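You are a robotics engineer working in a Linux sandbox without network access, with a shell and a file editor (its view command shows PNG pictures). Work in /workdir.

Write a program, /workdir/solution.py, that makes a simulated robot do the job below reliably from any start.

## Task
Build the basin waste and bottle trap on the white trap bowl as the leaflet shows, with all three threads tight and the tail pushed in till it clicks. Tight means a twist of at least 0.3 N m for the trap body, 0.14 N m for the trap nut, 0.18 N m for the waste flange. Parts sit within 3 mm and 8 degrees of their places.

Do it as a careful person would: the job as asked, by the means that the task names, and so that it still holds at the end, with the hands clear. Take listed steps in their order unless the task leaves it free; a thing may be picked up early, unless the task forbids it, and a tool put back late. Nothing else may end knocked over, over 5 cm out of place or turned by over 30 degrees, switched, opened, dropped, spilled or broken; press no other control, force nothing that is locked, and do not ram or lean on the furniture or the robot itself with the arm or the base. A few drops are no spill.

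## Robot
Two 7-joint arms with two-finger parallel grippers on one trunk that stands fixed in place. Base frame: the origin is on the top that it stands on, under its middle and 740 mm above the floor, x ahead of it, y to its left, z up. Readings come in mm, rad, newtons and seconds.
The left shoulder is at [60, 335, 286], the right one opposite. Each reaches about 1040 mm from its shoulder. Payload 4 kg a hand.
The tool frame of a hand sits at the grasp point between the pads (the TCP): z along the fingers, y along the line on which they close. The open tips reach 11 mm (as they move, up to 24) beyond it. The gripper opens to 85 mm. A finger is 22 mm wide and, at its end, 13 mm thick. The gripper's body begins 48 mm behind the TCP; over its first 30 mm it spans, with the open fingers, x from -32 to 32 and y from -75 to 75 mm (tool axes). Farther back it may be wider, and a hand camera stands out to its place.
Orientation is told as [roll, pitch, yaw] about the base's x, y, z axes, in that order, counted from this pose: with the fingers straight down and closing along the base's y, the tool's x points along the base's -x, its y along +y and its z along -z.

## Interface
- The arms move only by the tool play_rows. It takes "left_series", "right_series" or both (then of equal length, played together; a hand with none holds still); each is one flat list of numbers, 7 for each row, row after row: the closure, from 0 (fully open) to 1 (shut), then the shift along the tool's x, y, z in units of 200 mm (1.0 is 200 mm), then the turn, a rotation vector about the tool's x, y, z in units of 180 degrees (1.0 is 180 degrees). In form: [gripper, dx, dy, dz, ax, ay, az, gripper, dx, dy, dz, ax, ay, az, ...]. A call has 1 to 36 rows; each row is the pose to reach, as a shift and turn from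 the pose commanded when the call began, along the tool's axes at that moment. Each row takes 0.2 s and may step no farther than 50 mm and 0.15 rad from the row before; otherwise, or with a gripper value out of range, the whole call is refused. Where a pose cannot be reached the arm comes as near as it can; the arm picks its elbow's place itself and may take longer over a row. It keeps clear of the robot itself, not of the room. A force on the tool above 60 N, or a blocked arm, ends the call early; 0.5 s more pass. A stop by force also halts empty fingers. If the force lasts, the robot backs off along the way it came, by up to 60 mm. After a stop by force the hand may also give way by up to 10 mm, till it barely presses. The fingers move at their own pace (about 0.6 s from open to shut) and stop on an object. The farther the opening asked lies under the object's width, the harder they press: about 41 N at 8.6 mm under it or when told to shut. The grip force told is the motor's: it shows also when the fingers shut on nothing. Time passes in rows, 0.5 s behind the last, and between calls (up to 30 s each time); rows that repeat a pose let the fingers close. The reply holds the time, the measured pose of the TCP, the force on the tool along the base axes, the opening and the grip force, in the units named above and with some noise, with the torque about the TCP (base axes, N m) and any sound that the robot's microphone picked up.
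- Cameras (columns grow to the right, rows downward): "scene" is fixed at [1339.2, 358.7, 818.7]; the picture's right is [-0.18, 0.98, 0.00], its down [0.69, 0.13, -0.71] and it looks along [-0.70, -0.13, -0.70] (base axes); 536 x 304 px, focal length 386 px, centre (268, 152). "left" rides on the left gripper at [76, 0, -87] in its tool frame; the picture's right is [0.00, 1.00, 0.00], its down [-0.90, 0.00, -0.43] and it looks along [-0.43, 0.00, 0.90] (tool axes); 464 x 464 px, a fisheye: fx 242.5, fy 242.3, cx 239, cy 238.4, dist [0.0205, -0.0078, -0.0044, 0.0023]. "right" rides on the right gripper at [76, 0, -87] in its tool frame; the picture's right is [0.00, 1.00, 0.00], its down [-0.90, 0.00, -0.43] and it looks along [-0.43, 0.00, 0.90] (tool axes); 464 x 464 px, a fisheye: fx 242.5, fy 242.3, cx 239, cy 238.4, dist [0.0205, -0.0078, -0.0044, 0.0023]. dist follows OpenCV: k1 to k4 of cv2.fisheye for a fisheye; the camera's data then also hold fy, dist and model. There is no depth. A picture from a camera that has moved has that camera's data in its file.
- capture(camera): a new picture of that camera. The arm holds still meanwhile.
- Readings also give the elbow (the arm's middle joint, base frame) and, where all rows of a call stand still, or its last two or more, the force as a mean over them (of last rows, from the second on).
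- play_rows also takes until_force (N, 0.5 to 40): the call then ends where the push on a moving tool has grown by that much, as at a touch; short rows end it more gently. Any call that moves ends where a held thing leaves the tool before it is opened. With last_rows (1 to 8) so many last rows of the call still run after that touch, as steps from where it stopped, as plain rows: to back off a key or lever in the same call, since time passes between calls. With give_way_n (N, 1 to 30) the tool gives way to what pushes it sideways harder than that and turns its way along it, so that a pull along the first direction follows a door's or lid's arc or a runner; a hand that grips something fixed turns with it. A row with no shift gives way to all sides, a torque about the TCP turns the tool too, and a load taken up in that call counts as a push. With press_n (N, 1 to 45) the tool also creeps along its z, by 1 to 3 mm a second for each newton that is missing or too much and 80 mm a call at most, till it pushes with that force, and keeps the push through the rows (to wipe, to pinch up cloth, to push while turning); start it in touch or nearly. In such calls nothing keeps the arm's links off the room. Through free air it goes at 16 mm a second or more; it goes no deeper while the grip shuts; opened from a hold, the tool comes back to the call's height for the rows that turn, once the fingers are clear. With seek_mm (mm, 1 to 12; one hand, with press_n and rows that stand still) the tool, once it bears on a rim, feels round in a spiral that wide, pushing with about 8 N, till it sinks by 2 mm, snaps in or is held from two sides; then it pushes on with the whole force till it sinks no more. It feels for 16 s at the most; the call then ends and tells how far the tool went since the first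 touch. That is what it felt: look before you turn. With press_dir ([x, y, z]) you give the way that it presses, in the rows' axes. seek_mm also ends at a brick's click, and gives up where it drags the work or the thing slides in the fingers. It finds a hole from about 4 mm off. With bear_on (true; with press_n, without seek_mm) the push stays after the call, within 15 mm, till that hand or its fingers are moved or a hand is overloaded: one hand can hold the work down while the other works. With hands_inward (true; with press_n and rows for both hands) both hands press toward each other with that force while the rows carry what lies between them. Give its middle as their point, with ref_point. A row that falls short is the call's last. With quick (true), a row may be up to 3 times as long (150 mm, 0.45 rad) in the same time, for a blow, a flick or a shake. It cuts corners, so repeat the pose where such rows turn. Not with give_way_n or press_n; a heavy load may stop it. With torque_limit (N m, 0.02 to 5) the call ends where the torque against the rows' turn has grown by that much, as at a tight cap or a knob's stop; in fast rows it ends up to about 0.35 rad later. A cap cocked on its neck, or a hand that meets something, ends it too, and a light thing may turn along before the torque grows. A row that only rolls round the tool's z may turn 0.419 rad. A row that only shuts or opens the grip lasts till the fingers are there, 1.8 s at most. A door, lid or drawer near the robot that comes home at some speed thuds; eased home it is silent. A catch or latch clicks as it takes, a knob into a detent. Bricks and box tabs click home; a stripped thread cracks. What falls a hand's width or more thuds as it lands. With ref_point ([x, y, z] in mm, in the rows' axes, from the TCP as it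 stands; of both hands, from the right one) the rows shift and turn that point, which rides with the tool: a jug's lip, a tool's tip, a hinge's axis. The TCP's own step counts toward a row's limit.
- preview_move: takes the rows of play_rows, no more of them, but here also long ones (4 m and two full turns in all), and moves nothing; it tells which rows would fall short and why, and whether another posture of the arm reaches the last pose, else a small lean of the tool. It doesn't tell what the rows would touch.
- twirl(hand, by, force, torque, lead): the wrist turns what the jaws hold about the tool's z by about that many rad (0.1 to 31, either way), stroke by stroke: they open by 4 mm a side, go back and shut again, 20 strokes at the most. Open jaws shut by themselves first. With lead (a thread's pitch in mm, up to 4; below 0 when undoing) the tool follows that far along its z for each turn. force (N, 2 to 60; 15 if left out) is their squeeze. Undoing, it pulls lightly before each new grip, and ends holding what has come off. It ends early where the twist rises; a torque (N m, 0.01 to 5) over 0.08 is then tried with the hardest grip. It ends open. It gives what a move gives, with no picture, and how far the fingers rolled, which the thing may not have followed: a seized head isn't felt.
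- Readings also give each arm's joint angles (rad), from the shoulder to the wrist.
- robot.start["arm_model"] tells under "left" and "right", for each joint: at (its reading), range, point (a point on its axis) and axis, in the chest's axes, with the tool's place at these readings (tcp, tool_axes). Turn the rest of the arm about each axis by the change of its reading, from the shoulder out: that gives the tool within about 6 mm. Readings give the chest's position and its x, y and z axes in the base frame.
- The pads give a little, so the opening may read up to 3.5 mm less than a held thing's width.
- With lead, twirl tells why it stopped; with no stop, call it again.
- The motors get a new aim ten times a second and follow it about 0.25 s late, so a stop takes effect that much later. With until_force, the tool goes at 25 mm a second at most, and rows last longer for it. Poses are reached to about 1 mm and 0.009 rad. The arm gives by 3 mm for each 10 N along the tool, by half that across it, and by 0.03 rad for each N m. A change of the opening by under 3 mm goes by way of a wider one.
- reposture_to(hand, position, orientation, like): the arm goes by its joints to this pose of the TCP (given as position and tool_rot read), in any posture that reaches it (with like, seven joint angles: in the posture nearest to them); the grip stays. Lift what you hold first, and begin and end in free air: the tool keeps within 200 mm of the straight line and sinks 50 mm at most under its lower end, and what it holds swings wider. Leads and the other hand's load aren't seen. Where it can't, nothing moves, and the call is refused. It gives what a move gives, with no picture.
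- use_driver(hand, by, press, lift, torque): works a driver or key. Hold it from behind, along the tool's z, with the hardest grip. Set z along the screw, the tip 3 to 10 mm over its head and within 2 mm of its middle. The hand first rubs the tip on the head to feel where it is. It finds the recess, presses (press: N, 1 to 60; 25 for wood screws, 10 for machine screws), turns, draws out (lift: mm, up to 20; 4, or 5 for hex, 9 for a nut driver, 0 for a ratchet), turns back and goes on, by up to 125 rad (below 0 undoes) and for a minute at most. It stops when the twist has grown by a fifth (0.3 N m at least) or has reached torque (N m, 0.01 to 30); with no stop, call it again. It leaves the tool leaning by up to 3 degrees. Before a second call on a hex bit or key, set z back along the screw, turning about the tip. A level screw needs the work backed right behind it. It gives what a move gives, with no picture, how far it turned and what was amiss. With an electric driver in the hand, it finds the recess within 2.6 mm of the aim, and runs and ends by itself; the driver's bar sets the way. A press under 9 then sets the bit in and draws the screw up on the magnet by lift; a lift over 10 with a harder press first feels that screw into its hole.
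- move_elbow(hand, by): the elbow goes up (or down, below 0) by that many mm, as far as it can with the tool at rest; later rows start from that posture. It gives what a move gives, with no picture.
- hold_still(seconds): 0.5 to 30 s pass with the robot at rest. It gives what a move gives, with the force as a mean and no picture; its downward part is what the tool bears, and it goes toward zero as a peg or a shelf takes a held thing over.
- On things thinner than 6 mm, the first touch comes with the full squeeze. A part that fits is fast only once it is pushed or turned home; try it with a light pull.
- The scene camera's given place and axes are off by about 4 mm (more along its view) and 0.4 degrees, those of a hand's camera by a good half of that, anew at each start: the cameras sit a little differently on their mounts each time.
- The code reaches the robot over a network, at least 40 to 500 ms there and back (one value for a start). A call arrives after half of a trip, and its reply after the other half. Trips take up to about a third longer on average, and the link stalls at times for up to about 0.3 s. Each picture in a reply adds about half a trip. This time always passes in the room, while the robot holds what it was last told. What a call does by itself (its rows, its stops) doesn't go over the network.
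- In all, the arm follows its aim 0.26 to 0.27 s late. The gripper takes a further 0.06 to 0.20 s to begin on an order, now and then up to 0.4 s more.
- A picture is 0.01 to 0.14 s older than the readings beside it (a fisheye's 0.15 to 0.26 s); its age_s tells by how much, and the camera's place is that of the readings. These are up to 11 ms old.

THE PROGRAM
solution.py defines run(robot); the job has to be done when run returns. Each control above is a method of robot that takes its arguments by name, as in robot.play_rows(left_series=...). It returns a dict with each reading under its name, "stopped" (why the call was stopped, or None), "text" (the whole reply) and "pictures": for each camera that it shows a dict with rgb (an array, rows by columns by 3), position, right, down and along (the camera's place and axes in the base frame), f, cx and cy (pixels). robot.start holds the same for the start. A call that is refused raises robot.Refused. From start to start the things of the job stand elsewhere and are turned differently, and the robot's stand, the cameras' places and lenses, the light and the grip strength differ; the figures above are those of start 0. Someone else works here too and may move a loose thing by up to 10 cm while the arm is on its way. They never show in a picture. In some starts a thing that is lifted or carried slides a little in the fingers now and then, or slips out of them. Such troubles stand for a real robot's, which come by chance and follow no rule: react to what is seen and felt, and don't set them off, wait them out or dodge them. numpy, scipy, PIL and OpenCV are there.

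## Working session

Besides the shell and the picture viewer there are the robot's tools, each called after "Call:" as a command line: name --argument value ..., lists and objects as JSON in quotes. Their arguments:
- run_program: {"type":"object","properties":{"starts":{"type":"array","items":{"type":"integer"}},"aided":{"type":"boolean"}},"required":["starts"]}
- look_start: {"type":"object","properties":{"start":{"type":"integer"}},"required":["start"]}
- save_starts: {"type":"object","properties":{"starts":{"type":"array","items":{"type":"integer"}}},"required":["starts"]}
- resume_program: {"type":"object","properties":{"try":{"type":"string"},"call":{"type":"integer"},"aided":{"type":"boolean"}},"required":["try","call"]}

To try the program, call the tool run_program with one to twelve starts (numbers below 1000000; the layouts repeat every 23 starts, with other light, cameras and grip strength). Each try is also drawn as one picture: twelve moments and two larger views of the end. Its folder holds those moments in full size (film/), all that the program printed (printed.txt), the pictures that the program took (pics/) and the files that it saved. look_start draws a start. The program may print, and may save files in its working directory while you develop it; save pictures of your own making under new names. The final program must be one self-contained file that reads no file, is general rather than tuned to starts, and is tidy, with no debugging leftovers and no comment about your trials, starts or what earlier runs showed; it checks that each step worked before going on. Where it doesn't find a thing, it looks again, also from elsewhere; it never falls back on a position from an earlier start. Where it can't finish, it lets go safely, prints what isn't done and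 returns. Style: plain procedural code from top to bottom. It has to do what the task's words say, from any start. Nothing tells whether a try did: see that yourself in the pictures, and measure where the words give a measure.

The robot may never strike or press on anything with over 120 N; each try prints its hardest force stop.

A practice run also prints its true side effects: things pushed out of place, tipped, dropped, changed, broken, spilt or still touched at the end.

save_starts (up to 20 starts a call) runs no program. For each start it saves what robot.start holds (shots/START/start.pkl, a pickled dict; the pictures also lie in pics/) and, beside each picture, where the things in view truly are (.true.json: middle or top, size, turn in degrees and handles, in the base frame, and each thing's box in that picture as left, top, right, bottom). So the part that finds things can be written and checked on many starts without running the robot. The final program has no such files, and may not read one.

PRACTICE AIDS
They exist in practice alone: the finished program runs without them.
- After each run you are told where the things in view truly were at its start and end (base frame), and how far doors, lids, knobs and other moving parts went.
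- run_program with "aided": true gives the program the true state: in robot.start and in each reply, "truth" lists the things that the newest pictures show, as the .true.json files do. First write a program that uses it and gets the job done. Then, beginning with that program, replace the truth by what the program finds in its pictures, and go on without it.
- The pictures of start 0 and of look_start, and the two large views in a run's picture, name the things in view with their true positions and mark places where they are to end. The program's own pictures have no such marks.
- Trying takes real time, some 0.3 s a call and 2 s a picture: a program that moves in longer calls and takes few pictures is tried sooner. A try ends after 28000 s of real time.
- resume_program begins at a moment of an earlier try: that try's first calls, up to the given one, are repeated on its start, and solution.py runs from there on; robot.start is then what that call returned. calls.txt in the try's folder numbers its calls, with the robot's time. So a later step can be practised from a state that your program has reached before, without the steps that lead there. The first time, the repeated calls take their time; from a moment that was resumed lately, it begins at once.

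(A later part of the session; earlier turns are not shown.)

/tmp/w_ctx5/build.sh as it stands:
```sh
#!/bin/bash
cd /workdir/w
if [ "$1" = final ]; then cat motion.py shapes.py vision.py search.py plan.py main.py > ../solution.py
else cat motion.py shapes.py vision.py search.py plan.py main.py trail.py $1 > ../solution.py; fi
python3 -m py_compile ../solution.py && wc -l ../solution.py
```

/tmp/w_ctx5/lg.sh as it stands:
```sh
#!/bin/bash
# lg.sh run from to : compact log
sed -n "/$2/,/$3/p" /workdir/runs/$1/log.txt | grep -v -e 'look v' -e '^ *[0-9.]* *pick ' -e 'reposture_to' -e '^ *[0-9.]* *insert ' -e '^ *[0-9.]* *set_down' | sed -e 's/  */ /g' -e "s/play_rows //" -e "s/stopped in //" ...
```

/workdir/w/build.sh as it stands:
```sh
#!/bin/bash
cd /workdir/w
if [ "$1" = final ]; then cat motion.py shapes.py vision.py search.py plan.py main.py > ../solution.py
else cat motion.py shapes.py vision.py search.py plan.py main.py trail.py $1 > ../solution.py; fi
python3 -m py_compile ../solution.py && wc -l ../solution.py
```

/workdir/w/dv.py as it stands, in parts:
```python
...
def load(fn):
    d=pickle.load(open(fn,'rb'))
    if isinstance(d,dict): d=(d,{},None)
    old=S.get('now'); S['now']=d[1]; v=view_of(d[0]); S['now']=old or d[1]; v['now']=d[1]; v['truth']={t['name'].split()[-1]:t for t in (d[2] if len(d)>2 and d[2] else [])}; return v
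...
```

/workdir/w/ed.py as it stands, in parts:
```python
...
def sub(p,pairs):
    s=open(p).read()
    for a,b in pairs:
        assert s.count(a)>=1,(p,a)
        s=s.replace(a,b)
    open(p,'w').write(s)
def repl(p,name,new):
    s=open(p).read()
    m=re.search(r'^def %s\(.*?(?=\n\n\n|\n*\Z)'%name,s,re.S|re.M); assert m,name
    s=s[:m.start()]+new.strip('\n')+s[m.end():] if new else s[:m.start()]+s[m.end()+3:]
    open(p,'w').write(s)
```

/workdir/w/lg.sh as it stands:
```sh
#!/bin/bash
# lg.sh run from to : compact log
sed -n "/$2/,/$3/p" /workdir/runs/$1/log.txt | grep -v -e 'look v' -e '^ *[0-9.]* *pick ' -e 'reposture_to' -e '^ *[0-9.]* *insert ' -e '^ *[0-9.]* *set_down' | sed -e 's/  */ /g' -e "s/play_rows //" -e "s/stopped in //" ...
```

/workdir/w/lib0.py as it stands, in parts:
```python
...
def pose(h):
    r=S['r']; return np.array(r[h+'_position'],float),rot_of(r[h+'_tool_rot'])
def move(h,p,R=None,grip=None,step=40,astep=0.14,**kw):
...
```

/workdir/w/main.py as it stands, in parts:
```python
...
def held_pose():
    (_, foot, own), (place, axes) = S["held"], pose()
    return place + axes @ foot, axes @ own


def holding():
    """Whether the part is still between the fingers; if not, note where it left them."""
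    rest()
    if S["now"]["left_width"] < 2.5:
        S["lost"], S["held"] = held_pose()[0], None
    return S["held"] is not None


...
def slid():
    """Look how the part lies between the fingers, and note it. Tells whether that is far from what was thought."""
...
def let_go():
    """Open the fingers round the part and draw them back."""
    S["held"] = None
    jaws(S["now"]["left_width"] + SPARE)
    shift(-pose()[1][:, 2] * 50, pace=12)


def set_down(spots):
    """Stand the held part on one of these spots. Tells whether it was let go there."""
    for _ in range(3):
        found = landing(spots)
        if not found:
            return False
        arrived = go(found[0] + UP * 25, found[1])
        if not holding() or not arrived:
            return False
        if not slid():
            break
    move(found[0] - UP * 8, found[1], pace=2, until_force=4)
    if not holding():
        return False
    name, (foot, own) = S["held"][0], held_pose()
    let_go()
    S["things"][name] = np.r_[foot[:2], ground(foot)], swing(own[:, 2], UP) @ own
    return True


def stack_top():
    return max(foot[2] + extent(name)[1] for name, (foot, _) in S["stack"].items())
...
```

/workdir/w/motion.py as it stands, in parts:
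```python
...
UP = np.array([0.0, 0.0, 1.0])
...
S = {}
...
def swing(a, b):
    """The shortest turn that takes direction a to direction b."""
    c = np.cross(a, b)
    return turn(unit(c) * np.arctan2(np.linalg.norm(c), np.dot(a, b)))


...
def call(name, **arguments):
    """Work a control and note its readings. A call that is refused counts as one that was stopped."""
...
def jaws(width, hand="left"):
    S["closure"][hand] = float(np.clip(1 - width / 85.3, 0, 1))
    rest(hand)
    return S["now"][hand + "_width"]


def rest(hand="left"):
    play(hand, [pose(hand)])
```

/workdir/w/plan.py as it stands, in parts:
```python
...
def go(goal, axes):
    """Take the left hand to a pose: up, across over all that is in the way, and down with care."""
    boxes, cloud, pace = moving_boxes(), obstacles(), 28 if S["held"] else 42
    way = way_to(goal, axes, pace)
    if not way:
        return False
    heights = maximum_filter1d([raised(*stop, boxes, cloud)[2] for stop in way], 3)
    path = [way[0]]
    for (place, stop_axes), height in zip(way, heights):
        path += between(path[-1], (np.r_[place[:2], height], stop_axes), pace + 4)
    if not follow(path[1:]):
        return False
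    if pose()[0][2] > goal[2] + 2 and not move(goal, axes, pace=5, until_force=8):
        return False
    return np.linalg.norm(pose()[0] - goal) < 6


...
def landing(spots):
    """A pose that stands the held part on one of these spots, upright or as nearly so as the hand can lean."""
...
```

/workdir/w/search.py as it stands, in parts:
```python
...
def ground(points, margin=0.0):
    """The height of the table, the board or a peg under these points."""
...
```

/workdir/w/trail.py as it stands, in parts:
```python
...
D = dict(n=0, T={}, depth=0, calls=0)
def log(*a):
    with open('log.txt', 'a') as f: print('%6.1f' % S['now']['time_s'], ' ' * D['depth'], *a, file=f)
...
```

```bash
cd /workdir; cat > /tmp/e1.py <<'E'
exec(open('w/ed.py').read())
repl('w/main.py','set_down','''def set_down(spots):
    """Stand the held part on one of these spots. Tells whether it was let go there. A part that has slid far down
    between the fingers touches early."""
    for _ in range(3):
        found = landing(spots)
        if not found:
            return False
        arrived = go(found[0] + UP * 25, found[1])
        off = pose()[0] - found[0]
        if not holding() or np.linalg.norm(off[:2]) > 6 or off[2] > 70:
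            return False
        if not arrived or not slid():
            break
    move(found[0] - UP * 8, found[1], pace=2, until_force=4)
    if not holding():
        return False
    name, (foot, own) = S["held"][0], held_pose()
    let_go()
    S["things"][name] = np.r_[foot[:2], ground(foot)], swing(own[:, 2], UP) @ own
    return True
''')
sub('w/plan.py',[('''    if pose()[0][2] > goal[2] + 2 and not move''','''    if S["now"]["left_elbow"][2] + goal[2] - pose()[0][2] < 350:
        call("move_elbow", hand="left", by=200)
    if pose()[0][2] > goal[2] + 2 and not move''')])
E
python3 /tmp/e1.py
cat > w/x3.py <<'E'

# stress: the fingers open in mid-carry
def variant(robot):
    rng = np.random.default_rng(int(abs(robot.start['pictures']['scene']['position'][0]) * 1000) + 1)
    names = ['bowl', 'tube', 'body', 'tail', 'basket', 'cover', 'flange', 'nut', 'washer', 'seal', 'gasket']
    w = np.array([1.5, 3, 2, 3, 2, 1.5, 1.5, 1, 1, 1, 1]); D['drop'] = list(rng.choice(names, 4, False, w / w.sum())); D['rng'] = rng
_follow = follow
def follow(path, hand='left', **o):
    if S['held'] and hand == 'left' and S['held'][0] in D['drop'] and not o and len(path) > 6 and np.linalg.norm((path[-1][0] - path[0][0])[:2]) > 100:
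        D['drop'].remove(S['held'][0]); k = int(D['rng'].uniform(0.25, 1) * (len(path) - 2)); k = max(k, 2)
        _follow(path[:k]); S['closure']['left'] = max(0, 1 - (S['now']['left_width'] + 25) / 85.3); _follow(path[k:k + 2]); rest(); jaws(0)
        log('  > STRESS left', S['now']['left_position'], 'the held thing left the tool', S['heard'][-60:]); return False
    return _follow(path, hand, **o)
E
python3 - <<'E'
import pickle
d=pickle.load(open('/workdir/shots/0/start.pkl','rb')); print(d['pictures']['scene']['position'], d['left_elbow'])
E
cat > /tmp/t.py <<'E'
import glob,pickle,numpy as np
for d in sorted(glob.glob('runs/024_start1[01][39]')):
    z=[pickle.load(open(f,'rb'))[1]['left_elbow'][2] for f in sorted(glob.glob(d+'/v*.pkl'))]; print(d,np.sort(z)[:5])
E
python3 /tmp/t.py; du -sh runs; df -h /workdir | tail -1; w/build.sh x3.py
```

```text
[1339.2  358.7  818.7] [129.8, 342.0, 699.3]
runs/024_start103 [445.7 453.8 453.9 456.7 462.6]
runs/024_start109 [423.4 440.1 447.7 464.2 483. ]
runs/024_start113 [263.4 421.4 436.4 447.3 449.7]
3.2G	runs
/dev/vda        252G  4.6G   77G   6% /
1642 ../solution.py
```

Call:
run_program --starts '[114,115,116,117,118,119,120,121,122,123,124,125]' --aided true

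```text
start 114: the program ran to its end; ended at 760 s after 348 calls; force stops 0; side effects: none; picture: runs/025_start114/film.png
truly, at the start (base frame, mm): trap bowl middle [857.0, 512.0, 30.0], turned 179.0 degrees; bowl seal middle [520.0, 216.0, 26.0], turned 45.0 degrees; dip tube middle [408.0, 316.0, 69.0], turned 45.0 degrees; compression washer middle [620.0, 201.0, 5.0], turned -168.0 degrees; basin gasket middle [639.0, 335.0, 27.0], turned 45.0 degrees; hair basket middle [687.0, 260.0, 21.0], turned 118.0 degrees; waste cover middle [741.0, 394.0, 27.0], turned -34.0 degrees; trap body middle [707.0, 495.0, 39.0], turned 60.0 degrees; trap nut middle [427.0, 168.0, 11.0], turned -150.0 degrees; waste tail middle [576.0, 484.0, 64.0], turned 45.0 degrees; waste flange middle [348.0, 368.0, 9.0], turned 169.0 degrees; trap leaflet middle [472.0, 685.0, 133.0], turned 51.0 degrees; trap kit board middle [550.0, 356.0, 16.0], turned 45.0 degrees
truly, at the end (base frame, mm): trap bowl middle [410.0, 31.0, 30.0], turned -93.0 degrees; bowl seal middle [410.0, 31.0, 48.0], turned 95.0 degrees; dip tube middle [410.0, 31.0, 49.0], turned -41.0 degrees; compression washer middle [620.0, 201.0, 5.0], turned -168.0 degrees; basin gasket middle [640.0, 334.0, 27.0], turned 44.0 degrees; hair basket middle [677.0, 230.0, 21.0], turned 96.0 degrees; waste cover middle [741.0, 394.0, 27.0], turned -34.0 degrees; trap body middle [537.0, 47.0, 23.0], turned -4.0 degrees; trap nut middle [427.0, 168.0, 11.0], turned -150.0 degrees; waste tail middle [576.0, 484.0, 64.0], turned 45.0 degrees; waste flange middle [348.0, 368.0, 9.0], turned 169.0 degrees; clip pack middle [281.0, 16.0, 9.0], turned 49.0 degrees; olive pack middle [203.0, 94.0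, 9.0], turned 49.0 degrees; trap kit board middle [550.0, 356.0, 16.0], turned 45.0 degrees; trap leaflet middle [472.0, 685.0, 133.0], turned 51.0 degrees
Not done, still to be fitted: body, washer, nut, tail, gasket, flange, basket, cover

start 115: the program ran to its end; ended at 1422 s after 709 calls; force stops 0; side effects: none; picture: runs/025_start115/film.png
truly, at the start (base frame, mm): trap bowl middle [863.0, 496.0, 30.0], turned 124.0 degrees; bowl seal middle [520.0, 216.0, 26.0], turned 45.0 degrees; dip tube middle [408.0, 316.0, 69.0], turned 45.0 degrees; compression washer middle [528.0, 160.0, 13.0], turned -110.0 degrees; basin gasket middle [639.0, 335.0, 27.0], turned 45.0 degrees; hair basket middle [726.0, 603.0, 21.0], turned -99.0 degrees; waste cover middle [500.0, 404.0, 27.0], turned 94.0 degrees; trap body middle [685.0, 270.0, 39.0], turned 60.0 degrees; trap nut middle [437.0, 251.0, 25.0], turned -125.0 degrees; waste tail middle [576.0, 484.0, 64.0], turned 45.0 degrees; waste flange middle [675.0, 511.0, 9.0], turned -138.0 degrees; trap leaflet middle [452.0, 630.0, 133.0], turned 42.0 degrees; trap kit board middle [550.0, 356.0, 16.0], turned 45.0 degrees
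truly, at the end (base frame, mm): trap bowl middle [408.0, 32.0, 30.0], turned 64.0 degrees; bowl seal middle [408.0, 32.0, 48.0], turned 91.0 degrees; basin gasket middle [408.0, 32.0, 177.0], turned -56.0 degrees; hair basket middle [409.0, 32.0, 187.0], turned -178.0 degrees; waste cover middle [409.0, 32.0, 206.0], turned -44.0 degrees; trap body middle [415.0, 40.0, 89.0], turned 51.0 degrees; trap nut middle [408.0, 32.0, 128.0], turned -117.0 degrees; waste tail middle [408.0, 32.0, 138.0], turned -41.0 degrees; waste flange middle [408.0, 32.0, 177.0], turned -129.0 degrees; clip pack middle [263.0, -6.0, 9.0], turned 27.0 degrees; olive pack middle [203.0, 94.0, 9.0], turned 49.0 degrees; trap kit board middle [550.0, 356.0, 16.0], turned 45.0 degrees; trap leaflet middle [452.0, 630.0, 133.0], turned 42.0 degrees
The trap is built.

start 116: the program ran to its end; ended at 1627 s after 682 calls; force stops 0; side effects: none; picture: runs/025_start116/film.png
truly, at the start (base frame, mm): trap bowl middle [870.0, 527.0, 30.0], turned 61.0 degrees; bowl seal middle [520.0, 216.0, 26.0], turned 45.0 degrees; dip tube middle [408.0, 316.0, 69.0], turned 45.0 degrees; compression washer middle [486.0, 165.0, 12.0], turned -30.0 degrees; basin gasket middle [639.0, 335.0, 27.0], turned 45.0 degrees; hair basket middle [736.0, 588.0, 21.0], turned -18.0 degrees; waste cover middle [463.0, 280.0, 27.0], turned 52.0 degrees; trap body middle [644.0, 541.0, 45.0], turned -57.0 degrees; trap nut middle [645.0, 212.0, 11.0], turned -37.0 degrees; waste tail middle [576.0, 484.0, 64.0], turned 45.0 degrees; waste flange middle [477.0, 392.0, 23.0], turned 173.0 degrees; trap leaflet middle [474.0, 625.0, 133.0], turned 42.0 degrees; trap kit board middle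 [550.0, 356.0, 16.0], turned 45.0 degrees
truly, at the end (base frame, mm): trap bowl middle [408.0, 30.0, 30.0], turned -27.0 degrees; bowl seal middle [408.0, 30.0, 48.0], turned 120.0 degrees; basin gasket middle [408.0, 30.0, 177.0], turned -41.0 degrees; hair basket middle [409.0, 30.0, 187.0], turned -132.0 degrees; waste cover middle [409.0, 30.0, 206.0], turned -33.0 degrees; trap body middle [417.0, 24.0, 89.0], turned -31.0 degrees; trap nut middle [408.0, 30.0, 128.0], turned -35.0 degrees; waste tail middle [408.0, 30.0, 138.0], turned -41.0 degrees; waste flange middle [408.0, 30.0, 177.0], turned 168.0 degrees; clip pack middle [281.0, 16.0, 9.0], turned 49.0 degrees; olive pack middle [203.0, 94.0, 9.0], turned 49.0 degrees; trap kit board middle [550.0, 356.0, 16.0], turned 45.0 degrees; trap leaflet middle [474.0, 625.0, 133.0], turned 42.0 degrees
The trap is built.

start 117: the program ran to its end; ended at 555 s after 205 calls; force stops 0; side effects: bt bowl on the floor; picture: runs/025_start117/film.png
truly, at the start (base frame, mm): trap bowl middle [878.0, 479.0, 30.0], turned -62.0 degrees; bowl seal middle [520.0, 216.0, 26.0], turned 45.0 degrees; dip tube middle [408.0, 316.0, 69.0], turned 45.0 degrees; compression washer middle [352.0, 336.0, 13.0], turned 179.0 degrees; basin gasket middle [639.0, 335.0, 27.0], turned 45.0 degrees; hair basket middle [611.0, 218.0, 21.0], turned -137.0 degrees; waste cover middle [724.0, 453.0, 13.0], turned 20.0 degrees; trap body middle [478.0, 386.0, 53.0], turned 45.0 degrees; trap nut middle [415.0, 213.0, 11.0], turned 88.0 degrees; waste tail middle [576.0, 484.0, 64.0], turned 45.0 degrees; waste flange middle [540.0, 337.0, 26.0], turned 45.0 degrees; trap leaflet middle [480.0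, 648.0, 133.0], turned 48.0 degrees; trap kit board middle [550.0, 356.0, 16.0], turned 45.0 degrees
truly, at the end (base frame, mm): trap bowl middle [151.0, 7.0, -713.0], turned -49.0 degrees; bowl seal middle [520.0, 216.0, 26.0], turned 45.0 degrees; dip tube middle [408.0, 316.0, 69.0], turned 45.0 degrees; compression washer middle [352.0, 336.0, 13.0], turned 179.0 degrees; basin gasket middle [639.0, 335.0, 27.0], turned 45.0 degrees; hair basket middle [611.0, 218.0, 21.0], turned -137.0 degrees; waste cover middle [724.0, 453.0, 13.0], turned 20.0 degrees; trap body middle [478.0, 386.0, 53.0], turned 45.0 degrees; trap nut middle [415.0, 213.0, 11.0], turned 88.0 degrees; waste tail middle [576.0, 484.0, 64.0], turned 45.0 degrees; waste flange middle [540.0, 337.0, 26.0], turned 45.0 degrees; trap kit board middle [550.0, 356.0, 16.0], turned 45.0 degrees; trap leaflet middle [480.0, 648.0, 133.0], turned 48.0 degrees
Not done, still to be fitted: bowl, seal, tube, body, washer, nut, tail, gasket, flange, basket, cover

start 118: the program ran to its end; ended at 1519 s after 692 calls; force stops 0; side effects: none; picture: runs/025_start118/film.png
truly, at the start (base frame, mm): trap bowl middle [703.0, 592.0, 30.0], turned -128.0 degrees; bowl seal middle [520.0, 216.0, 26.0], turned 45.0 degrees; dip tube middle [408.0, 316.0, 69.0], turned 45.0 degrees; compression washer middle [762.0, 496.0, 5.0], turned -143.0 degrees; basin gasket middle [639.0, 335.0, 27.0], turned 45.0 degrees; hair basket middle [804.0, 575.0, 21.0], turned 123.0 degrees; waste cover middle [622.0, 551.0, 13.0], turned 97.0 degrees; trap body middle [459.0, 152.0, 39.0], turned -29.0 degrees; trap nut middle [693.0, 252.0, 11.0], turned -46.0 degrees; waste tail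 middle [576.0, 484.0, 64.0], turned 45.0 degrees; waste flange middle [346.0, 342.0, 10.0], turned 37.0 degrees; trap leaflet middle [477.0, 681.0, 133.0], turned 53.0 degrees; trap kit board middle [550.0, 356.0, 16.0], turned 45.0 degrees
truly, at the end (base frame, mm): trap bowl middle [408.0, 33.0, 30.0], turned -157.0 degrees; bowl seal middle [408.0, 34.0, 48.0], turned 126.0 degrees; dip tube middle [408.0, 33.0, 49.0], turned -40.0 degrees; compression washer middle [762.0, 496.0, 5.0], turned -143.0 degrees; basin gasket middle [639.0, 335.0, 27.0], turned 45.0 degrees; hair basket middle [804.0, 575.0, 21.0], turned 123.0 degrees; waste cover middle [622.0, 551.0, 13.0], turned 97.0 degrees; trap body middle [414.0, 43.0, 89.0], turned 61.0 degrees; trap nut middle [693.0, 252.0, 11.0], turned -46.0 degrees; waste tail middle [576.0, 484.0, 64.0], turned 45.0 degrees; waste flange middle [346.0, 342.0, 10.0], turned 37.0 degrees; clip pack middle [281.0, 16.0, 9.0], turned 49.0 degrees; olive pack middle [203.0, 94.0, 9.0], turned 49.0 degrees; trap kit board middle [550.0, 356.0, 16.0], turned 45.0 degrees; trap leaflet middle [477.0, 681.0, 133.0], turned 53.0 degrees
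Not done, still to be fitted: body, washer, nut, tail, gasket, flange, basket, cover

start 119: the program ran to its end; ended at 748 s after 353 calls; force stops 0; side effects: none; picture: runs/025_start119/film.png
truly, at the start (base frame, mm): trap bowl middle [836.0, 551.0, 30.0], turned 178.0 degrees; bowl seal middle [520.0, 216.0, 26.0], turned 45.0 degrees; dip tube middle [408.0, 316.0, 69.0], turned 45.0 degrees; compression washer middle [610.0, 191.0, 5.0], turned -28.0 degrees; basin gasket middle [639.0, 335.0, 27.0], turned 45.0 degrees; hair basket middle [684.0, 278.0, 21.0], turned 101.0 degrees; waste cover middle [726.0, 368.0, 27.0], turned -91.0 degrees; trap body middle [499.0, 390.0, 53.0], turned -115.0 degrees; trap nut middle [574.0, 281.0, 25.0], turned 89.0 degrees; waste tail middle [576.0, 484.0, 64.0], turned 45.0 degrees; waste flange middle [389.0, 240.0, 9.0], turned -151.0 degrees; trap kit board middle [550.0, 356.0, 16.0], turned 45.0 degrees; trap leaflet middle [542.0, 686.0, 133.0], turned 46.0 degrees
truly, at the end (base frame, mm): trap bowl middle [409.0, 31.0, 30.0], turned 123.0 degrees; bowl seal middle [409.0, 30.0, 48.0], turned 110.0 degrees; dip tube middle [408.0, 37.0, 51.0], turned -50.0 degrees; compression washer middle [610.0, 191.0, 5.0], turned -28.0 degrees; basin gasket middle [639.0, 335.0, 27.0], turned 45.0 degrees; hair basket middle [684.0, 278.0, 21.0], turned 101.0 degrees; waste cover middle [726.0, 368.0, 27.0], turned -91.0 degrees; trap body middle [403.0, 35.0, 96.0], turned -111.0 degrees; trap nut middle [574.0, 281.0, 25.0], turned 89.0 degrees; waste tail middle [576.0, 484.0, 64.0], turned 45.0 degrees; waste flange middle [389.0, 240.0, 9.0], turned -151.0 degrees; clip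 pack middle [281.0, 16.0, 9.0], turned 49.0 degrees; olive pack middle [203.0, 94.0, 9.0], turned 49.0 degrees; trap kit board middle [550.0, 356.0, 16.0], turned 45.0 degrees; trap leaflet middle [542.0, 686.0, 133.0], turned 46.0 degrees
Not done, still to be fitted: body, washer, nut, tail, gasket, flange, basket, cover

start 120: the program ran to its end; ended at 1898 s after 850 calls; force stops 0; side effects: none; picture: runs/025_start120/film.png
truly, at the start (base frame, mm): trap bowl middle [774.0, 480.0, 30.0], turned 151.0 degrees; bowl seal middle [520.0, 216.0, 26.0], turned 45.0 degrees; dip tube middle [408.0, 316.0, 69.0], turned 45.0 degrees; compression washer middle [493.0, 462.0, 19.0], turned 22.0 degrees; basin gasket middle [639.0, 335.0, 27.0], turned 45.0 degrees; hair basket middle [741.0, 304.0, 21.0], turned -67.0 degrees; waste cover middle [438.0, 395.0, 27.0], turned 47.0 degrees; trap body middle [470.0, 154.0, 39.0], turned 118.0 degrees; trap nut middle [345.0, 293.0, 18.0], turned -145.0 degrees; waste tail middle [576.0, 484.0, 64.0], turned 45.0 degrees; waste flange middle [489.0, 296.0, 23.0], turned 15.0 degrees; trap leaflet middle [421.0, 609.0, 133.0], turned 42.0 degrees; trap kit board middle [550.0, 356.0, 16.0], turned 45.0 degrees
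truly, at the end (base frame, mm): trap bowl middle [410.0, 32.0, 30.0], turned 88.0 degrees; bowl seal middle [410.0, 32.0, 48.0], turned -27.0 degrees; basin gasket middle [410.0, 32.0, 177.0], turned -41.0 degrees; hair basket middle [410.0, 32.0, 187.0], turned -151.0 degrees; waste cover middle [396.0, 74.0, 14.0], turned 31.0 degrees; trap body middle [406.0, 42.0, 89.0], turned 112.0 degrees; trap nut middle [410.0, 32.0, 128.0], turned 33.0 degrees; waste tail middle [410.0, 32.0, 138.0], turned -106.0 degrees; waste flange middle [410.0, 32.0, 177.0], turned -87.0 degrees; clip pack middle [281.0, 16.0, 9.0], turned 49.0 degrees; olive pack middle [203.0, 94.0, 9.0], turned 49.0 degrees; trap kit board middle [550.0, 356.0, 16.0], turned 45.0 degrees; trap leaflet middle [421.0, 609.0, 133.0], turned 42.0 degrees
Not done, still to be fitted: cover

start 121: the program ran to its end; ended at 902 s after 457 calls; force stops 0; side effects: none; picture: runs/025_start121/film.png
truly, at the start (base frame, mm): trap bowl middle [690.0, 254.0, 30.0], turned -146.0 degrees; bowl seal middle [520.0, 216.0, 26.0], turned 45.0 degrees; dip tube middle [408.0, 316.0, 69.0], turned 45.0 degrees; compression washer middle [506.0, 428.0, 19.0], turned -142.0 degrees; basin gasket middle [639.0, 335.0, 27.0], turned 45.0 degrees; hair basket middle [789.0, 392.0, 21.0], turned 65.0 degrees; waste cover middle [497.0, 345.0, 27.0], turned 119.0 degrees; trap body middle [687.0, 521.0, 39.0], turned 41.0 degrees; trap nut middle [541.0, 122.0, 11.0], turned -108.0 degrees; waste tail middle [576.0, 484.0, 64.0], turned 45.0 degrees; waste flange middle [399.0, 187.0, 9.0], turned 92.0 degrees; trap leaflet middle [413.0, 552.0, 133.0], turned 43.0 degrees; trap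 kit board middle [550.0, 356.0, 16.0], turned 45.0 degrees
truly, at the end (base frame, mm): trap bowl middle [409.0, 31.0, 30.0], turned -142.0 degrees; bowl seal middle [409.0, 31.0, 48.0], turned 31.0 degrees; dip tube middle [409.0, 31.0, 49.0], turned -56.0 degrees; compression washer middle [506.0, 428.0, 19.0], turned -142.0 degrees; basin gasket middle [639.0, 335.0, 27.0], turned 45.0 degrees; hair basket middle [789.0, 392.0, 21.0], turned 65.0 degrees; waste cover middle [497.0, 345.0, 27.0], turned 119.0 degrees; trap body middle [598.0, 221.0, 33.0], turned 95.0 degrees; trap nut middle [541.0, 122.0, 11.0], turned -108.0 degrees; waste tail middle [576.0, 484.0, 64.0], turned 45.0 degrees; waste flange middle [399.0, 187.0, 9.0], turned 92.0 degrees; clip pack middle [281.0, 16.0, 9.0], turned 49.0 degrees; olive pack middle [202.0, 93.0, 9.0], turned 49.0 degrees; trap kit board middle [550.0, 356.0, 16.0], turned 45.0 degrees; trap leaflet middle [413.0, 552.0, 133.0], turned 43.0 degrees
Not done, still to be fitted: body, washer, nut, tail, gasket, flange, basket, cover

start 122: the program ran to its end; ended at 1991 s after 845 calls; force stops 0; side effects: none; picture: runs/025_start122/film.png
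truly, at the start (base frame, mm): trap bowl middle [805.0, 610.0, 30.0], turned -43.0 degrees; bowl seal middle [517.0, 227.0, 26.0], turned 44.0 degrees; dip tube middle [408.0, 330.0, 69.0], turned 44.0 degrees; compression washer middle [680.0, 504.0, 5.0], turned -126.0 degrees; basin gasket middle [639.0, 343.0, 27.0], turned 44.0 degrees; hair basket middle [755.0, 446.0, 21.0], turned -46.0 degrees; waste cover middle [717.0, 308.0, 13.0], turned 148.0 degrees; trap body middle [479.0, 398.0, 53.0], turned 44.0 degrees; trap nut middle [369.0, 247.0, 11.0], turned 71.0 degrees; waste tail middle [579.0, 495.0, 64.0], turned 44.0 degrees; waste flange middle [552.0, 159.0, 9.0], turned -41.0 degrees; trap leaflet middle [488.0, 651.0, 133.0], turned 44.0 degrees; trap kit board middle [550.0, 366.0, 16.0], turned 44.0 degrees
truly, at the end (base frame, mm): trap bowl middle [409.0, 30.0, 30.0], turned -99.0 degrees; bowl seal middle [409.0, 30.0, 48.0], turned 94.0 degrees; basin gasket middle [409.0, 30.0, 177.0], turned -41.0 degrees; hair basket middle [409.0, 30.0, 187.0], turned -131.0 degrees; waste cover middle [409.0, 30.0, 206.0], turned 62.0 degrees; trap body middle [417.0, 37.0, 89.0], turned 40.0 degrees; trap nut middle [409.0, 30.0, 128.0], turned -167.0 degrees; waste tail middle [409.0, 30.0, 138.0], turned -33.0 degrees; waste flange middle [409.0, 30.0, 177.0], turned 59.0 degrees; clip pack middle [281.0, 16.0, 9.0], turned 49.0 degrees; olive pack middle [203.0, 94.0, 9.0], turned 49.0 degrees; trap kit board middle [550.0, 366.0, 16.0], turned 44.0 degrees; trap leaflet middle [488.0, 651.0, 133.0], turned 44.0 degrees
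The trap is built.

start 123: the program ran to its end; ended at 1465 s after 620 calls; force stops 0; side effects: bt gasket on the floor; picture: runs/025_start123/film.png
truly, at the start (base frame, mm): trap bowl middle [658.0, 573.0, 30.0], turned -135.0 degrees; bowl seal middle [520.0, 216.0, 26.0], turned 45.0 degrees; dip tube middle [408.0, 316.0, 69.0], turned 45.0 degrees; compression washer middle [422.0, 384.0, 19.0], turned -142.0 degrees; basin gasket middle [639.0, 335.0, 27.0], turned 45.0 degrees; hair basket middle [798.0, 461.0, 21.0], turned -98.0 degrees; waste cover middle [501.0, 451.0, 27.0], turned -52.0 degrees; trap body middle [542.0, 113.0, 39.0], turned -40.0 degrees; trap nut middle [355.0, 255.0, 11.0], turned -6.0 degrees; waste tail middle [576.0, 484.0, 64.0], turned 45.0 degrees; waste flange middle [767.0, 331.0, 9.0], turned 97.0 degrees; trap leaflet middle [465.0, 654.0, 133.0], turned 45.0 degrees; trap kit board middle [550.0, 356.0, 16.0], turned 45.0 degrees
truly, at the end (base frame, mm): trap bowl middle [407.0, 31.0, 30.0], turned 176.0 degrees; bowl seal middle [408.0, 31.0, 48.0], turned 129.0 degrees; basin gasket middle [362.0, -1121.0, -713.0], turned 36.0 degrees; hair basket middle [798.0, 461.0, 21.0], turned -98.0 degrees; waste cover middle [501.0, 451.0, 27.0], turned -52.0 degrees; trap body middle [415.0, 23.0, 89.0], turned -46.0 degrees; trap nut middle [407.0, 31.0, 128.0], turned -1.0 degrees; waste tail middle [407.0, 31.0, 138.0], turned -40.0 degrees; waste flange middle [767.0, 331.0, 9.0], turned 97.0 degrees; clip pack middle [281.0, 16.0, 9.0], turned 49.0 degrees; olive pack middle [203.0, 94.0, 9.0], turned 49.0 degrees; trap kit board middle [550.0, 356.0, 16.0], turned 45.0 degrees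; trap leaflet middle [465.0, 654.0, 133.0], turned 45.0 degrees
Not done, still to be fitted: gasket, flange, basket, cover

start 124: the program ran to its end; ended at 486 s after 263 calls; force stops 0; side effects: pressed on wally- with the arm or base; picture: runs/025_start124/film.png
truly, at the start (base frame, mm): trap bowl middle [767.0, 472.0, 30.0], turned -172.0 degrees; bowl seal middle [520.0, 216.0, 26.0], turned 45.0 degrees; dip tube middle [408.0, 316.0, 69.0], turned 45.0 degrees; compression washer middle [328.0, 317.0, 5.0], turned -4.0 degrees; basin gasket middle [639.0, 335.0, 27.0], turned 45.0 degrees; hair basket middle [427.0, 201.0, 21.0], turned -180.0 degrees; waste cover middle [755.0, 337.0, 13.0], turned 74.0 degrees; trap body middle [507.0, 428.0, 53.0], turned -77.0 degrees; trap nut middle [596.0, 168.0, 11.0], turned -105.0 degrees; waste tail middle [576.0, 484.0, 64.0], turned 45.0 degrees; waste flange middle [706.0, 597.0, 9.0], turned 19.0 degrees; trap leaflet middle [505.0, 734.0, 133.0], turned 42.0 degrees; trap kit board middle [550.0, 356.0, 16.0], turned 45.0 degrees
truly, at the end (base frame, mm): trap bowl middle [409.0, 32.0, 30.0], turned 92.0 degrees; bowl seal middle [409.0, 32.0, 48.0], turned 95.0 degrees; dip tube middle [474.0, 147.0, 15.0], turned -120.0 degrees; compression washer middle [328.0, 317.0, 5.0], turned -4.0 degrees; basin gasket middle [639.0, 335.0, 27.0], turned 45.0 degrees; hair basket middle [427.0, 201.0, 21.0], turned -180.0 degrees; waste cover middle [755.0, 337.0, 13.0], turned 74.0 degrees; trap body middle [507.0, 428.0, 53.0], turned -77.0 degrees; trap nut middle [596.0, 168.0, 11.0], turned -105.0 degrees; waste tail middle [576.0, 484.0, 64.0], turned 45.0 degrees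; waste flange middle [706.0, 597.0, 9.0], turned 19.0 degrees; trap kit board middle [550.0, 356.0, 16.0], turned 45.0 degrees; clip pack middle [281.0, 16.0, 9.0], turned 49.0 degrees; olive pack middle [203.0, 94.0, 9.0], turned 49.0 degrees
Not done, still to be fitted: tube, body, washer, nut, tail, gasket, flange, basket, cover

start 125: the program ran to its end; ended at 1808 s after 920 calls; force stops 0; side effects: none; picture: runs/025_start125/film.png
truly, at the start (base frame, mm): trap bowl middle [706.0, 272.0, 30.0], turned -155.0 degrees; bowl seal middle [520.0, 216.0, 26.0], turned 45.0 degrees; dip tube middle [408.0, 316.0, 69.0], turned 45.0 degrees; compression washer middle [701.0, 483.0, 5.0], turned -127.0 degrees; basin gasket middle [639.0, 335.0, 27.0], turned 45.0 degrees; hair basket middle [685.0, 564.0, 21.0], turned 15.0 degrees; waste cover middle [336.0, 269.0, 13.0], turned 93.0 degrees; trap body middle [518.0, 404.0, 53.0], turned 167.0 degrees; trap nut middle [349.0, 375.0, 11.0], turned -104.0 degrees; waste tail middle [576.0, 484.0, 64.0], turned 45.0 degrees; waste flange middle [743.0, 407.0, 18.0], turned -40.0 degrees; trap leaflet middle [485.0, 634.0, 133.0], turned 44.0 degrees; trap kit board middle [550.0, 356.0, 16.0], turned 45.0 degrees
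truly, at the end (base frame, mm): trap bowl middle [411.0, 31.0, 30.0], turned 102.0 degrees; bowl seal middle [411.0, 31.0, 48.0], turned 97.0 degrees; basin gasket middle [411.0, 31.0, 177.0], turned -32.0 degrees; hair basket middle [412.0, 31.0, 187.0], turned -78.0 degrees; waste cover middle [412.0, 31.0, 206.0], turned 8.0 degrees; trap body middle [412.0, 42.0, 89.0], turned 84.0 degrees; trap nut middle [411.0, 31.0, 128.0], turned -128.0 degrees; waste tail middle [411.0, 31.0, 138.0], turned 165.0 degrees; waste flange middle [411.0, 31.0, 177.0], turned 26.0 degrees; clip pack middle [281.0, 16.0, 9.0], turned 49.0 degrees; olive pack middle [203.0, 94.0, 9.0], turned 49.0 degrees; trap kit board middle [550.0, 356.0, 16.0], turned 45.0 degrees; trap leaflet middle [485.0, 634.0, 133.0], turned 44.0 degrees
The trap is built.
```

```bash
cd /workdir; python3 w/ev.py 025 520
```

```text
114 bowl LOST@129(+7s z105); bowl gofail; body LOST@402(+8s z198); body gofail; body MISSING*2; body unconf*2
115 tube LOST@280(+5s z162); tube gofail; tube setdown; tube moved x+0.5 z+1.3 p+1; nut LOST@654(+3s z180); nut gofail; nut MISSING; tail moved x+0.5 z-6.7 p+0; gasket LOST@948(+5s z140); gasket gofail; basket LOST@1212(+2s z117); basket REFUSED; basket LOST@1214(+5s z118); basket gofail; basket setdown; basket moved x-1.9 z+2.6 p+1; basket moved x-0.2 z+1.2 p-1; cover LOST@1351(+6s z237); cover gofail
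116 bowl LOST@148(+7s z100); bowl gofail; tube LOST@395(+6s z161); tube gofail; tube setdown; body setdown; washer LOST@859(+6s z173); washer gofail; flange moved x+1.2 z-0.8 p+4; basket LOST@1487(+6s z153); basket gofail; basket moved x+0.0 z+1.3 p-0
117 bowl LOST@157(+11s z188); bowl gofail
118 body LOST@336(+6s z242); body gofail; body MISSING; body setdown; body moved x-0.1 z+3.0 p+2; body unwind; body notscrewed; body MISSING; body LOOSE; body LOST@1347(+2s z197); body gofail; body LOOSE; body MISSING
119 body LOST@334(+8s z243); body gofail; body MISSING*2; body gofail; body unconf
120 tube LOST@285(+6s z161); tube gofail; tube setdown; nut setdown; tail LOST@1015(+8s z242); tail gofail; tail setdown; flange LOST@1243(+7s z230); flange gofail; flange MISSING; cover LOST@1602(+8s z263); cover gofail; cover MISSING; cover unconf; cover MISSING
121 seal LOST@190(+5s z91); seal gofail; tube LOST@358(+6s z167); tube gofail; tube setdown; body unconf; body LOST@555(+7s z177); body gofail; body MISSING
122 tube LOST@298(+6s z165); tube gofail; tube MISSING; tube setdown; tube moved x+0.3 z+1.4 p+0; body LOST@808(+7s z191); body gofail; body setdown; body moved x+3.4 z+2.8 p+1; nut LOST@1203(+6s z155); nut gofail; nut setdown; tail LOST@1498(+8s z230); tail gofail; tail setdown; tail unwind; flange moved x+1.1 z-0.6 p+4
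123 bowl unconf; seal LOST@322(+6s z110); seal gofail; washer LOST@719(+7s z131); washer gofail; gasket LOST@1123(+9s z217); gasket gofail; gasket MISSING*2
124 bowl unconf; tube LOST@354(+6s z168); tube gofail; tube setdown; tube LEANT; tube gofail; tube LEANT; tube setdown; tube LEANT; tube gofail; tube LEANT; tube setdown; tube LEANT; tube gofail; tube LEANT; tube setdown; tube LEANT; tube gofail; tube LEANT; tube setdown; tube LEANT; tube gofail; tube LEANT; tube setdown; tube LEANT; tube gofail; tube LEANT; tube setdown; tube LEANT; tube gofail; tube LEANT; tube setdown; tube LEANT; tube gofail; tube LEANT; tube setdown; tube LEANT; tube gofail; tube LEANT; tube setdo
125 bowl LOST@103(+3s z85); bowl gofail; tube LOST@284(+6s z174); tube gofail; tube MISSING; tube LOST@348(+69s z57); tube setdown; body LOST@537(+3s z173); body gofail; body setdown; body moved x+1.9 z+2.2 p-0; body unwind; washer LOST@955(+6s z107); washer gofail; tail LOST@1235(+7s z243); tail gofail; tail MISSING; tail setdown; tail unwind; gasket LOST@1412(+6s z200); gasket gofail; flange setdown; flange moved x-0.4 z-1.3 p+6
```

```bash
cd /workdir; N=26 W=260 w/lg.sh 025_start124 'add tube' 'END'
```

```text
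 326.8 add tube #171
 326.8 grasp tube ('[408.1 316.3 115.7]', 'yaw -105 lean 0 w 29')
 337.8 confirm tube True m 1.02/1.12 [408.4 315.7 24.0] TRUE [408 316] z[24.0, 114.0] T0
 337.8 grasp tube ('[408.4 315.7 115.7]', 'yaw -105 lean 0 w 29')
 348.4 picked held [-0.2 -0.1 91.7] pitch 0.1 w 28.0 world [408.7 316.0 53.9]
 354.2 > STRESS left [410.6, 115.8, 168.2] the held thing left the tool 
 354.2 GO FAILED [409.1 30.8 173.6] at [410.6 115.8 168.2]
 355.1 hunt tube 0 #189
 370.2 search True cpu 11 mount [ 2.07 -0.15 2.53 -0.14 0.24 0.15] tube [322.2 249.1 12.8] T88.6@-47
 370.2 grasp tube ('[371.4 190.7 32.9]', 'yaw 136 lean 23 w 29')
 394.6 confirm tube True m 0.76/0.70 [322.4 248.9 14.5] T89.4@-47 TRUE [353 216] z[-5.0, 34.0] T90
 394.6 grasp tube ('[371.8 190.4 32.9]', 'yaw 136 lean 23 w 29')
 409.1 picked held [-67.1 1.1 41.4] pitch 71.9 w 28.5 world [322.6 242.4 43.2] T89.4@-47
 409.1 landing ('[467.0 298.2 90.6]', 'lean 72')
 415.6 > {} left [446.7, 266.9, 129.2] F [0.0, 0.3, -0.5] Mz 0.03 -0.01 w 28.5 j [-0.7 1.6] the left upper arm leant on something, up to 231 N|hardest press of base, trunk or arm so far: 220 N|stops so far: 1|row 16 : the arm was blocked (upper arm on somethin
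 415.6 GO FAILED [467.0 298.2 115.6] at [446.7 266.9 129.2]
 416.4 > {} left [447.0, 266.8, 128.4] F [0.6, 0.1, -0.4] Mz -0.02 -0.05 w 28.5 j [-0.7 1.6] the left upper arm leant on something, up to 10 N|hardest press of base, trunk or arm so far: 220 N|stops so far: 1 #218
 416.4 landing ('[466.6 312.8 90.6]', 'lean 72')
 418.7 > {} left [447.8, 262.5, 129.4] F [0.6, 0.2, 0.7] Mz 0.02 -0.01 w 28.5 j [-0.7 1.6] the left upper arm leant on something, up to 46 N|hardest press of base, trunk or arm so far: 220 N|stops so far: 2|row 3 : the arm was blocked (upper arm on something o
 418.7 GO FAILED [466.6 312.8 115.6] at [447.8 262.5 129.4]
 419.5 > {} left [447.8, 262.5, 129.4] F [-0.2, -0.7, 0.4] Mz 0.01 0.0 w 28.5 j [-0.7 1.6] the left upper arm leant on something, up to 12 N|hardest press of base, trunk or arm so far: 220 N|stops so far: 2 #220
 419.5 landing ('[466.6 312.8 90.6]', 'lean 72')
 421.8 > {} left [449.1, 259.7, 129.9] F [0.3, 0.1, 0.1] Mz 0.02 -0.01 w 28.5 j [-0.7 1.6] the left upper arm leant on something, up to 50 N|hardest press of base, trunk or arm so far: 220 N|stops so far: 3|row 3 : the arm was blocked (upper arm on something o
 421.8 GO FAILED [466.6 312.8 115.6] at [449.1 259.7 129.9]
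 422.6 > {} left [449.1, 259.7, 129.9] F [-0.4, 0.0, 0.0] Mz -0.01 -0.01 w 28.5 j [-0.7 1.6] the left upper arm leant on something, up to 13 N|hardest press of base, trunk or arm so far: 220 N|stops so far: 3 #222
 422.6 landing ('[466.6 312.8 90.6]', 'lean 72')
```

```bash
cd /workdir; grep -m1 "upper arm leant" runs/025_start124/log.txt | cut -c150-700; sed -n '214,219p' runs/025_start124/calls.txt | cut -c1-300; ls runs/025_start124/film; grep -E "leant" runs/023_start86/log.txt | sed 's/  */ /g' | cut -c1-260 | head -4
```

```text
p to 231 N|hardest press of base, trunk or arm so far: 220 N|stops so far: 1|stopped in row 16 (left hand): the arm was blocked (upper arm on something outside); the commanded pose is now the measured one #217
214 406.4 s play_rows
215 408.2 s play_rows
216 409.1 s play_rows
217 415.6 s play_rows
218 416.4 s play_rows
219 418.7 s play_rows
00_0s.png
01_29s.png
02_83s.png
03_100s.png
04_120s.png
05_149s.png
06_203s.png
07_237s.png
08_290s.png
09_339s.png
10_428s.png
11_486s.png
 313.8 > play_rows {'until_force': 8} left [241.3, 148.7, 136.4] F [0.2, 1.2, 0.4] Mz -0.02 -0.03 w 57.3 j [ 0.9 -2.5] the left forearm leant on something, up to 64 N|hardest press of base, trunk or arm so far: 60 N|stops so far: 1|stopped in row 1 (left hand)
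 320.4 > play_rows {} left [322.1, 166.1, 210.0] F [-1.1, 0.1, -1.2] Mz -0.01 0.01 w 85.4 j [0.1 1.6] the left forearm leant on something, up to 12 N|hardest press of base, trunk or arm so far: 60 N|stops so far: 1 #163
 371.8 > play_rows {'until_force': 8} left [242.8, 148.0, 137.3] F [-0.1, -1.0, 0.8] Mz 0.0 -0.01 w 57.1 j [ 1. -2.4] the left forearm leant on something, up to 65 N|hardest press of base, trunk or arm so far: 63 N|stops so far: 2|stopped in row 1 (left hand):
 375.8 > play_rows {} left [258.2, 163.6, 155.1] F [0.5, 0.0, 0.6] Mz 0.01 0.04 w 85.3 j [-0.3 -3.1] left hand out of reach, approached as far as the arm can: row 3 (row 3: joint 4, 7 at its end (1 is at the shoulder); short by 10.0 mm and 0.035 rad)|the left 
```

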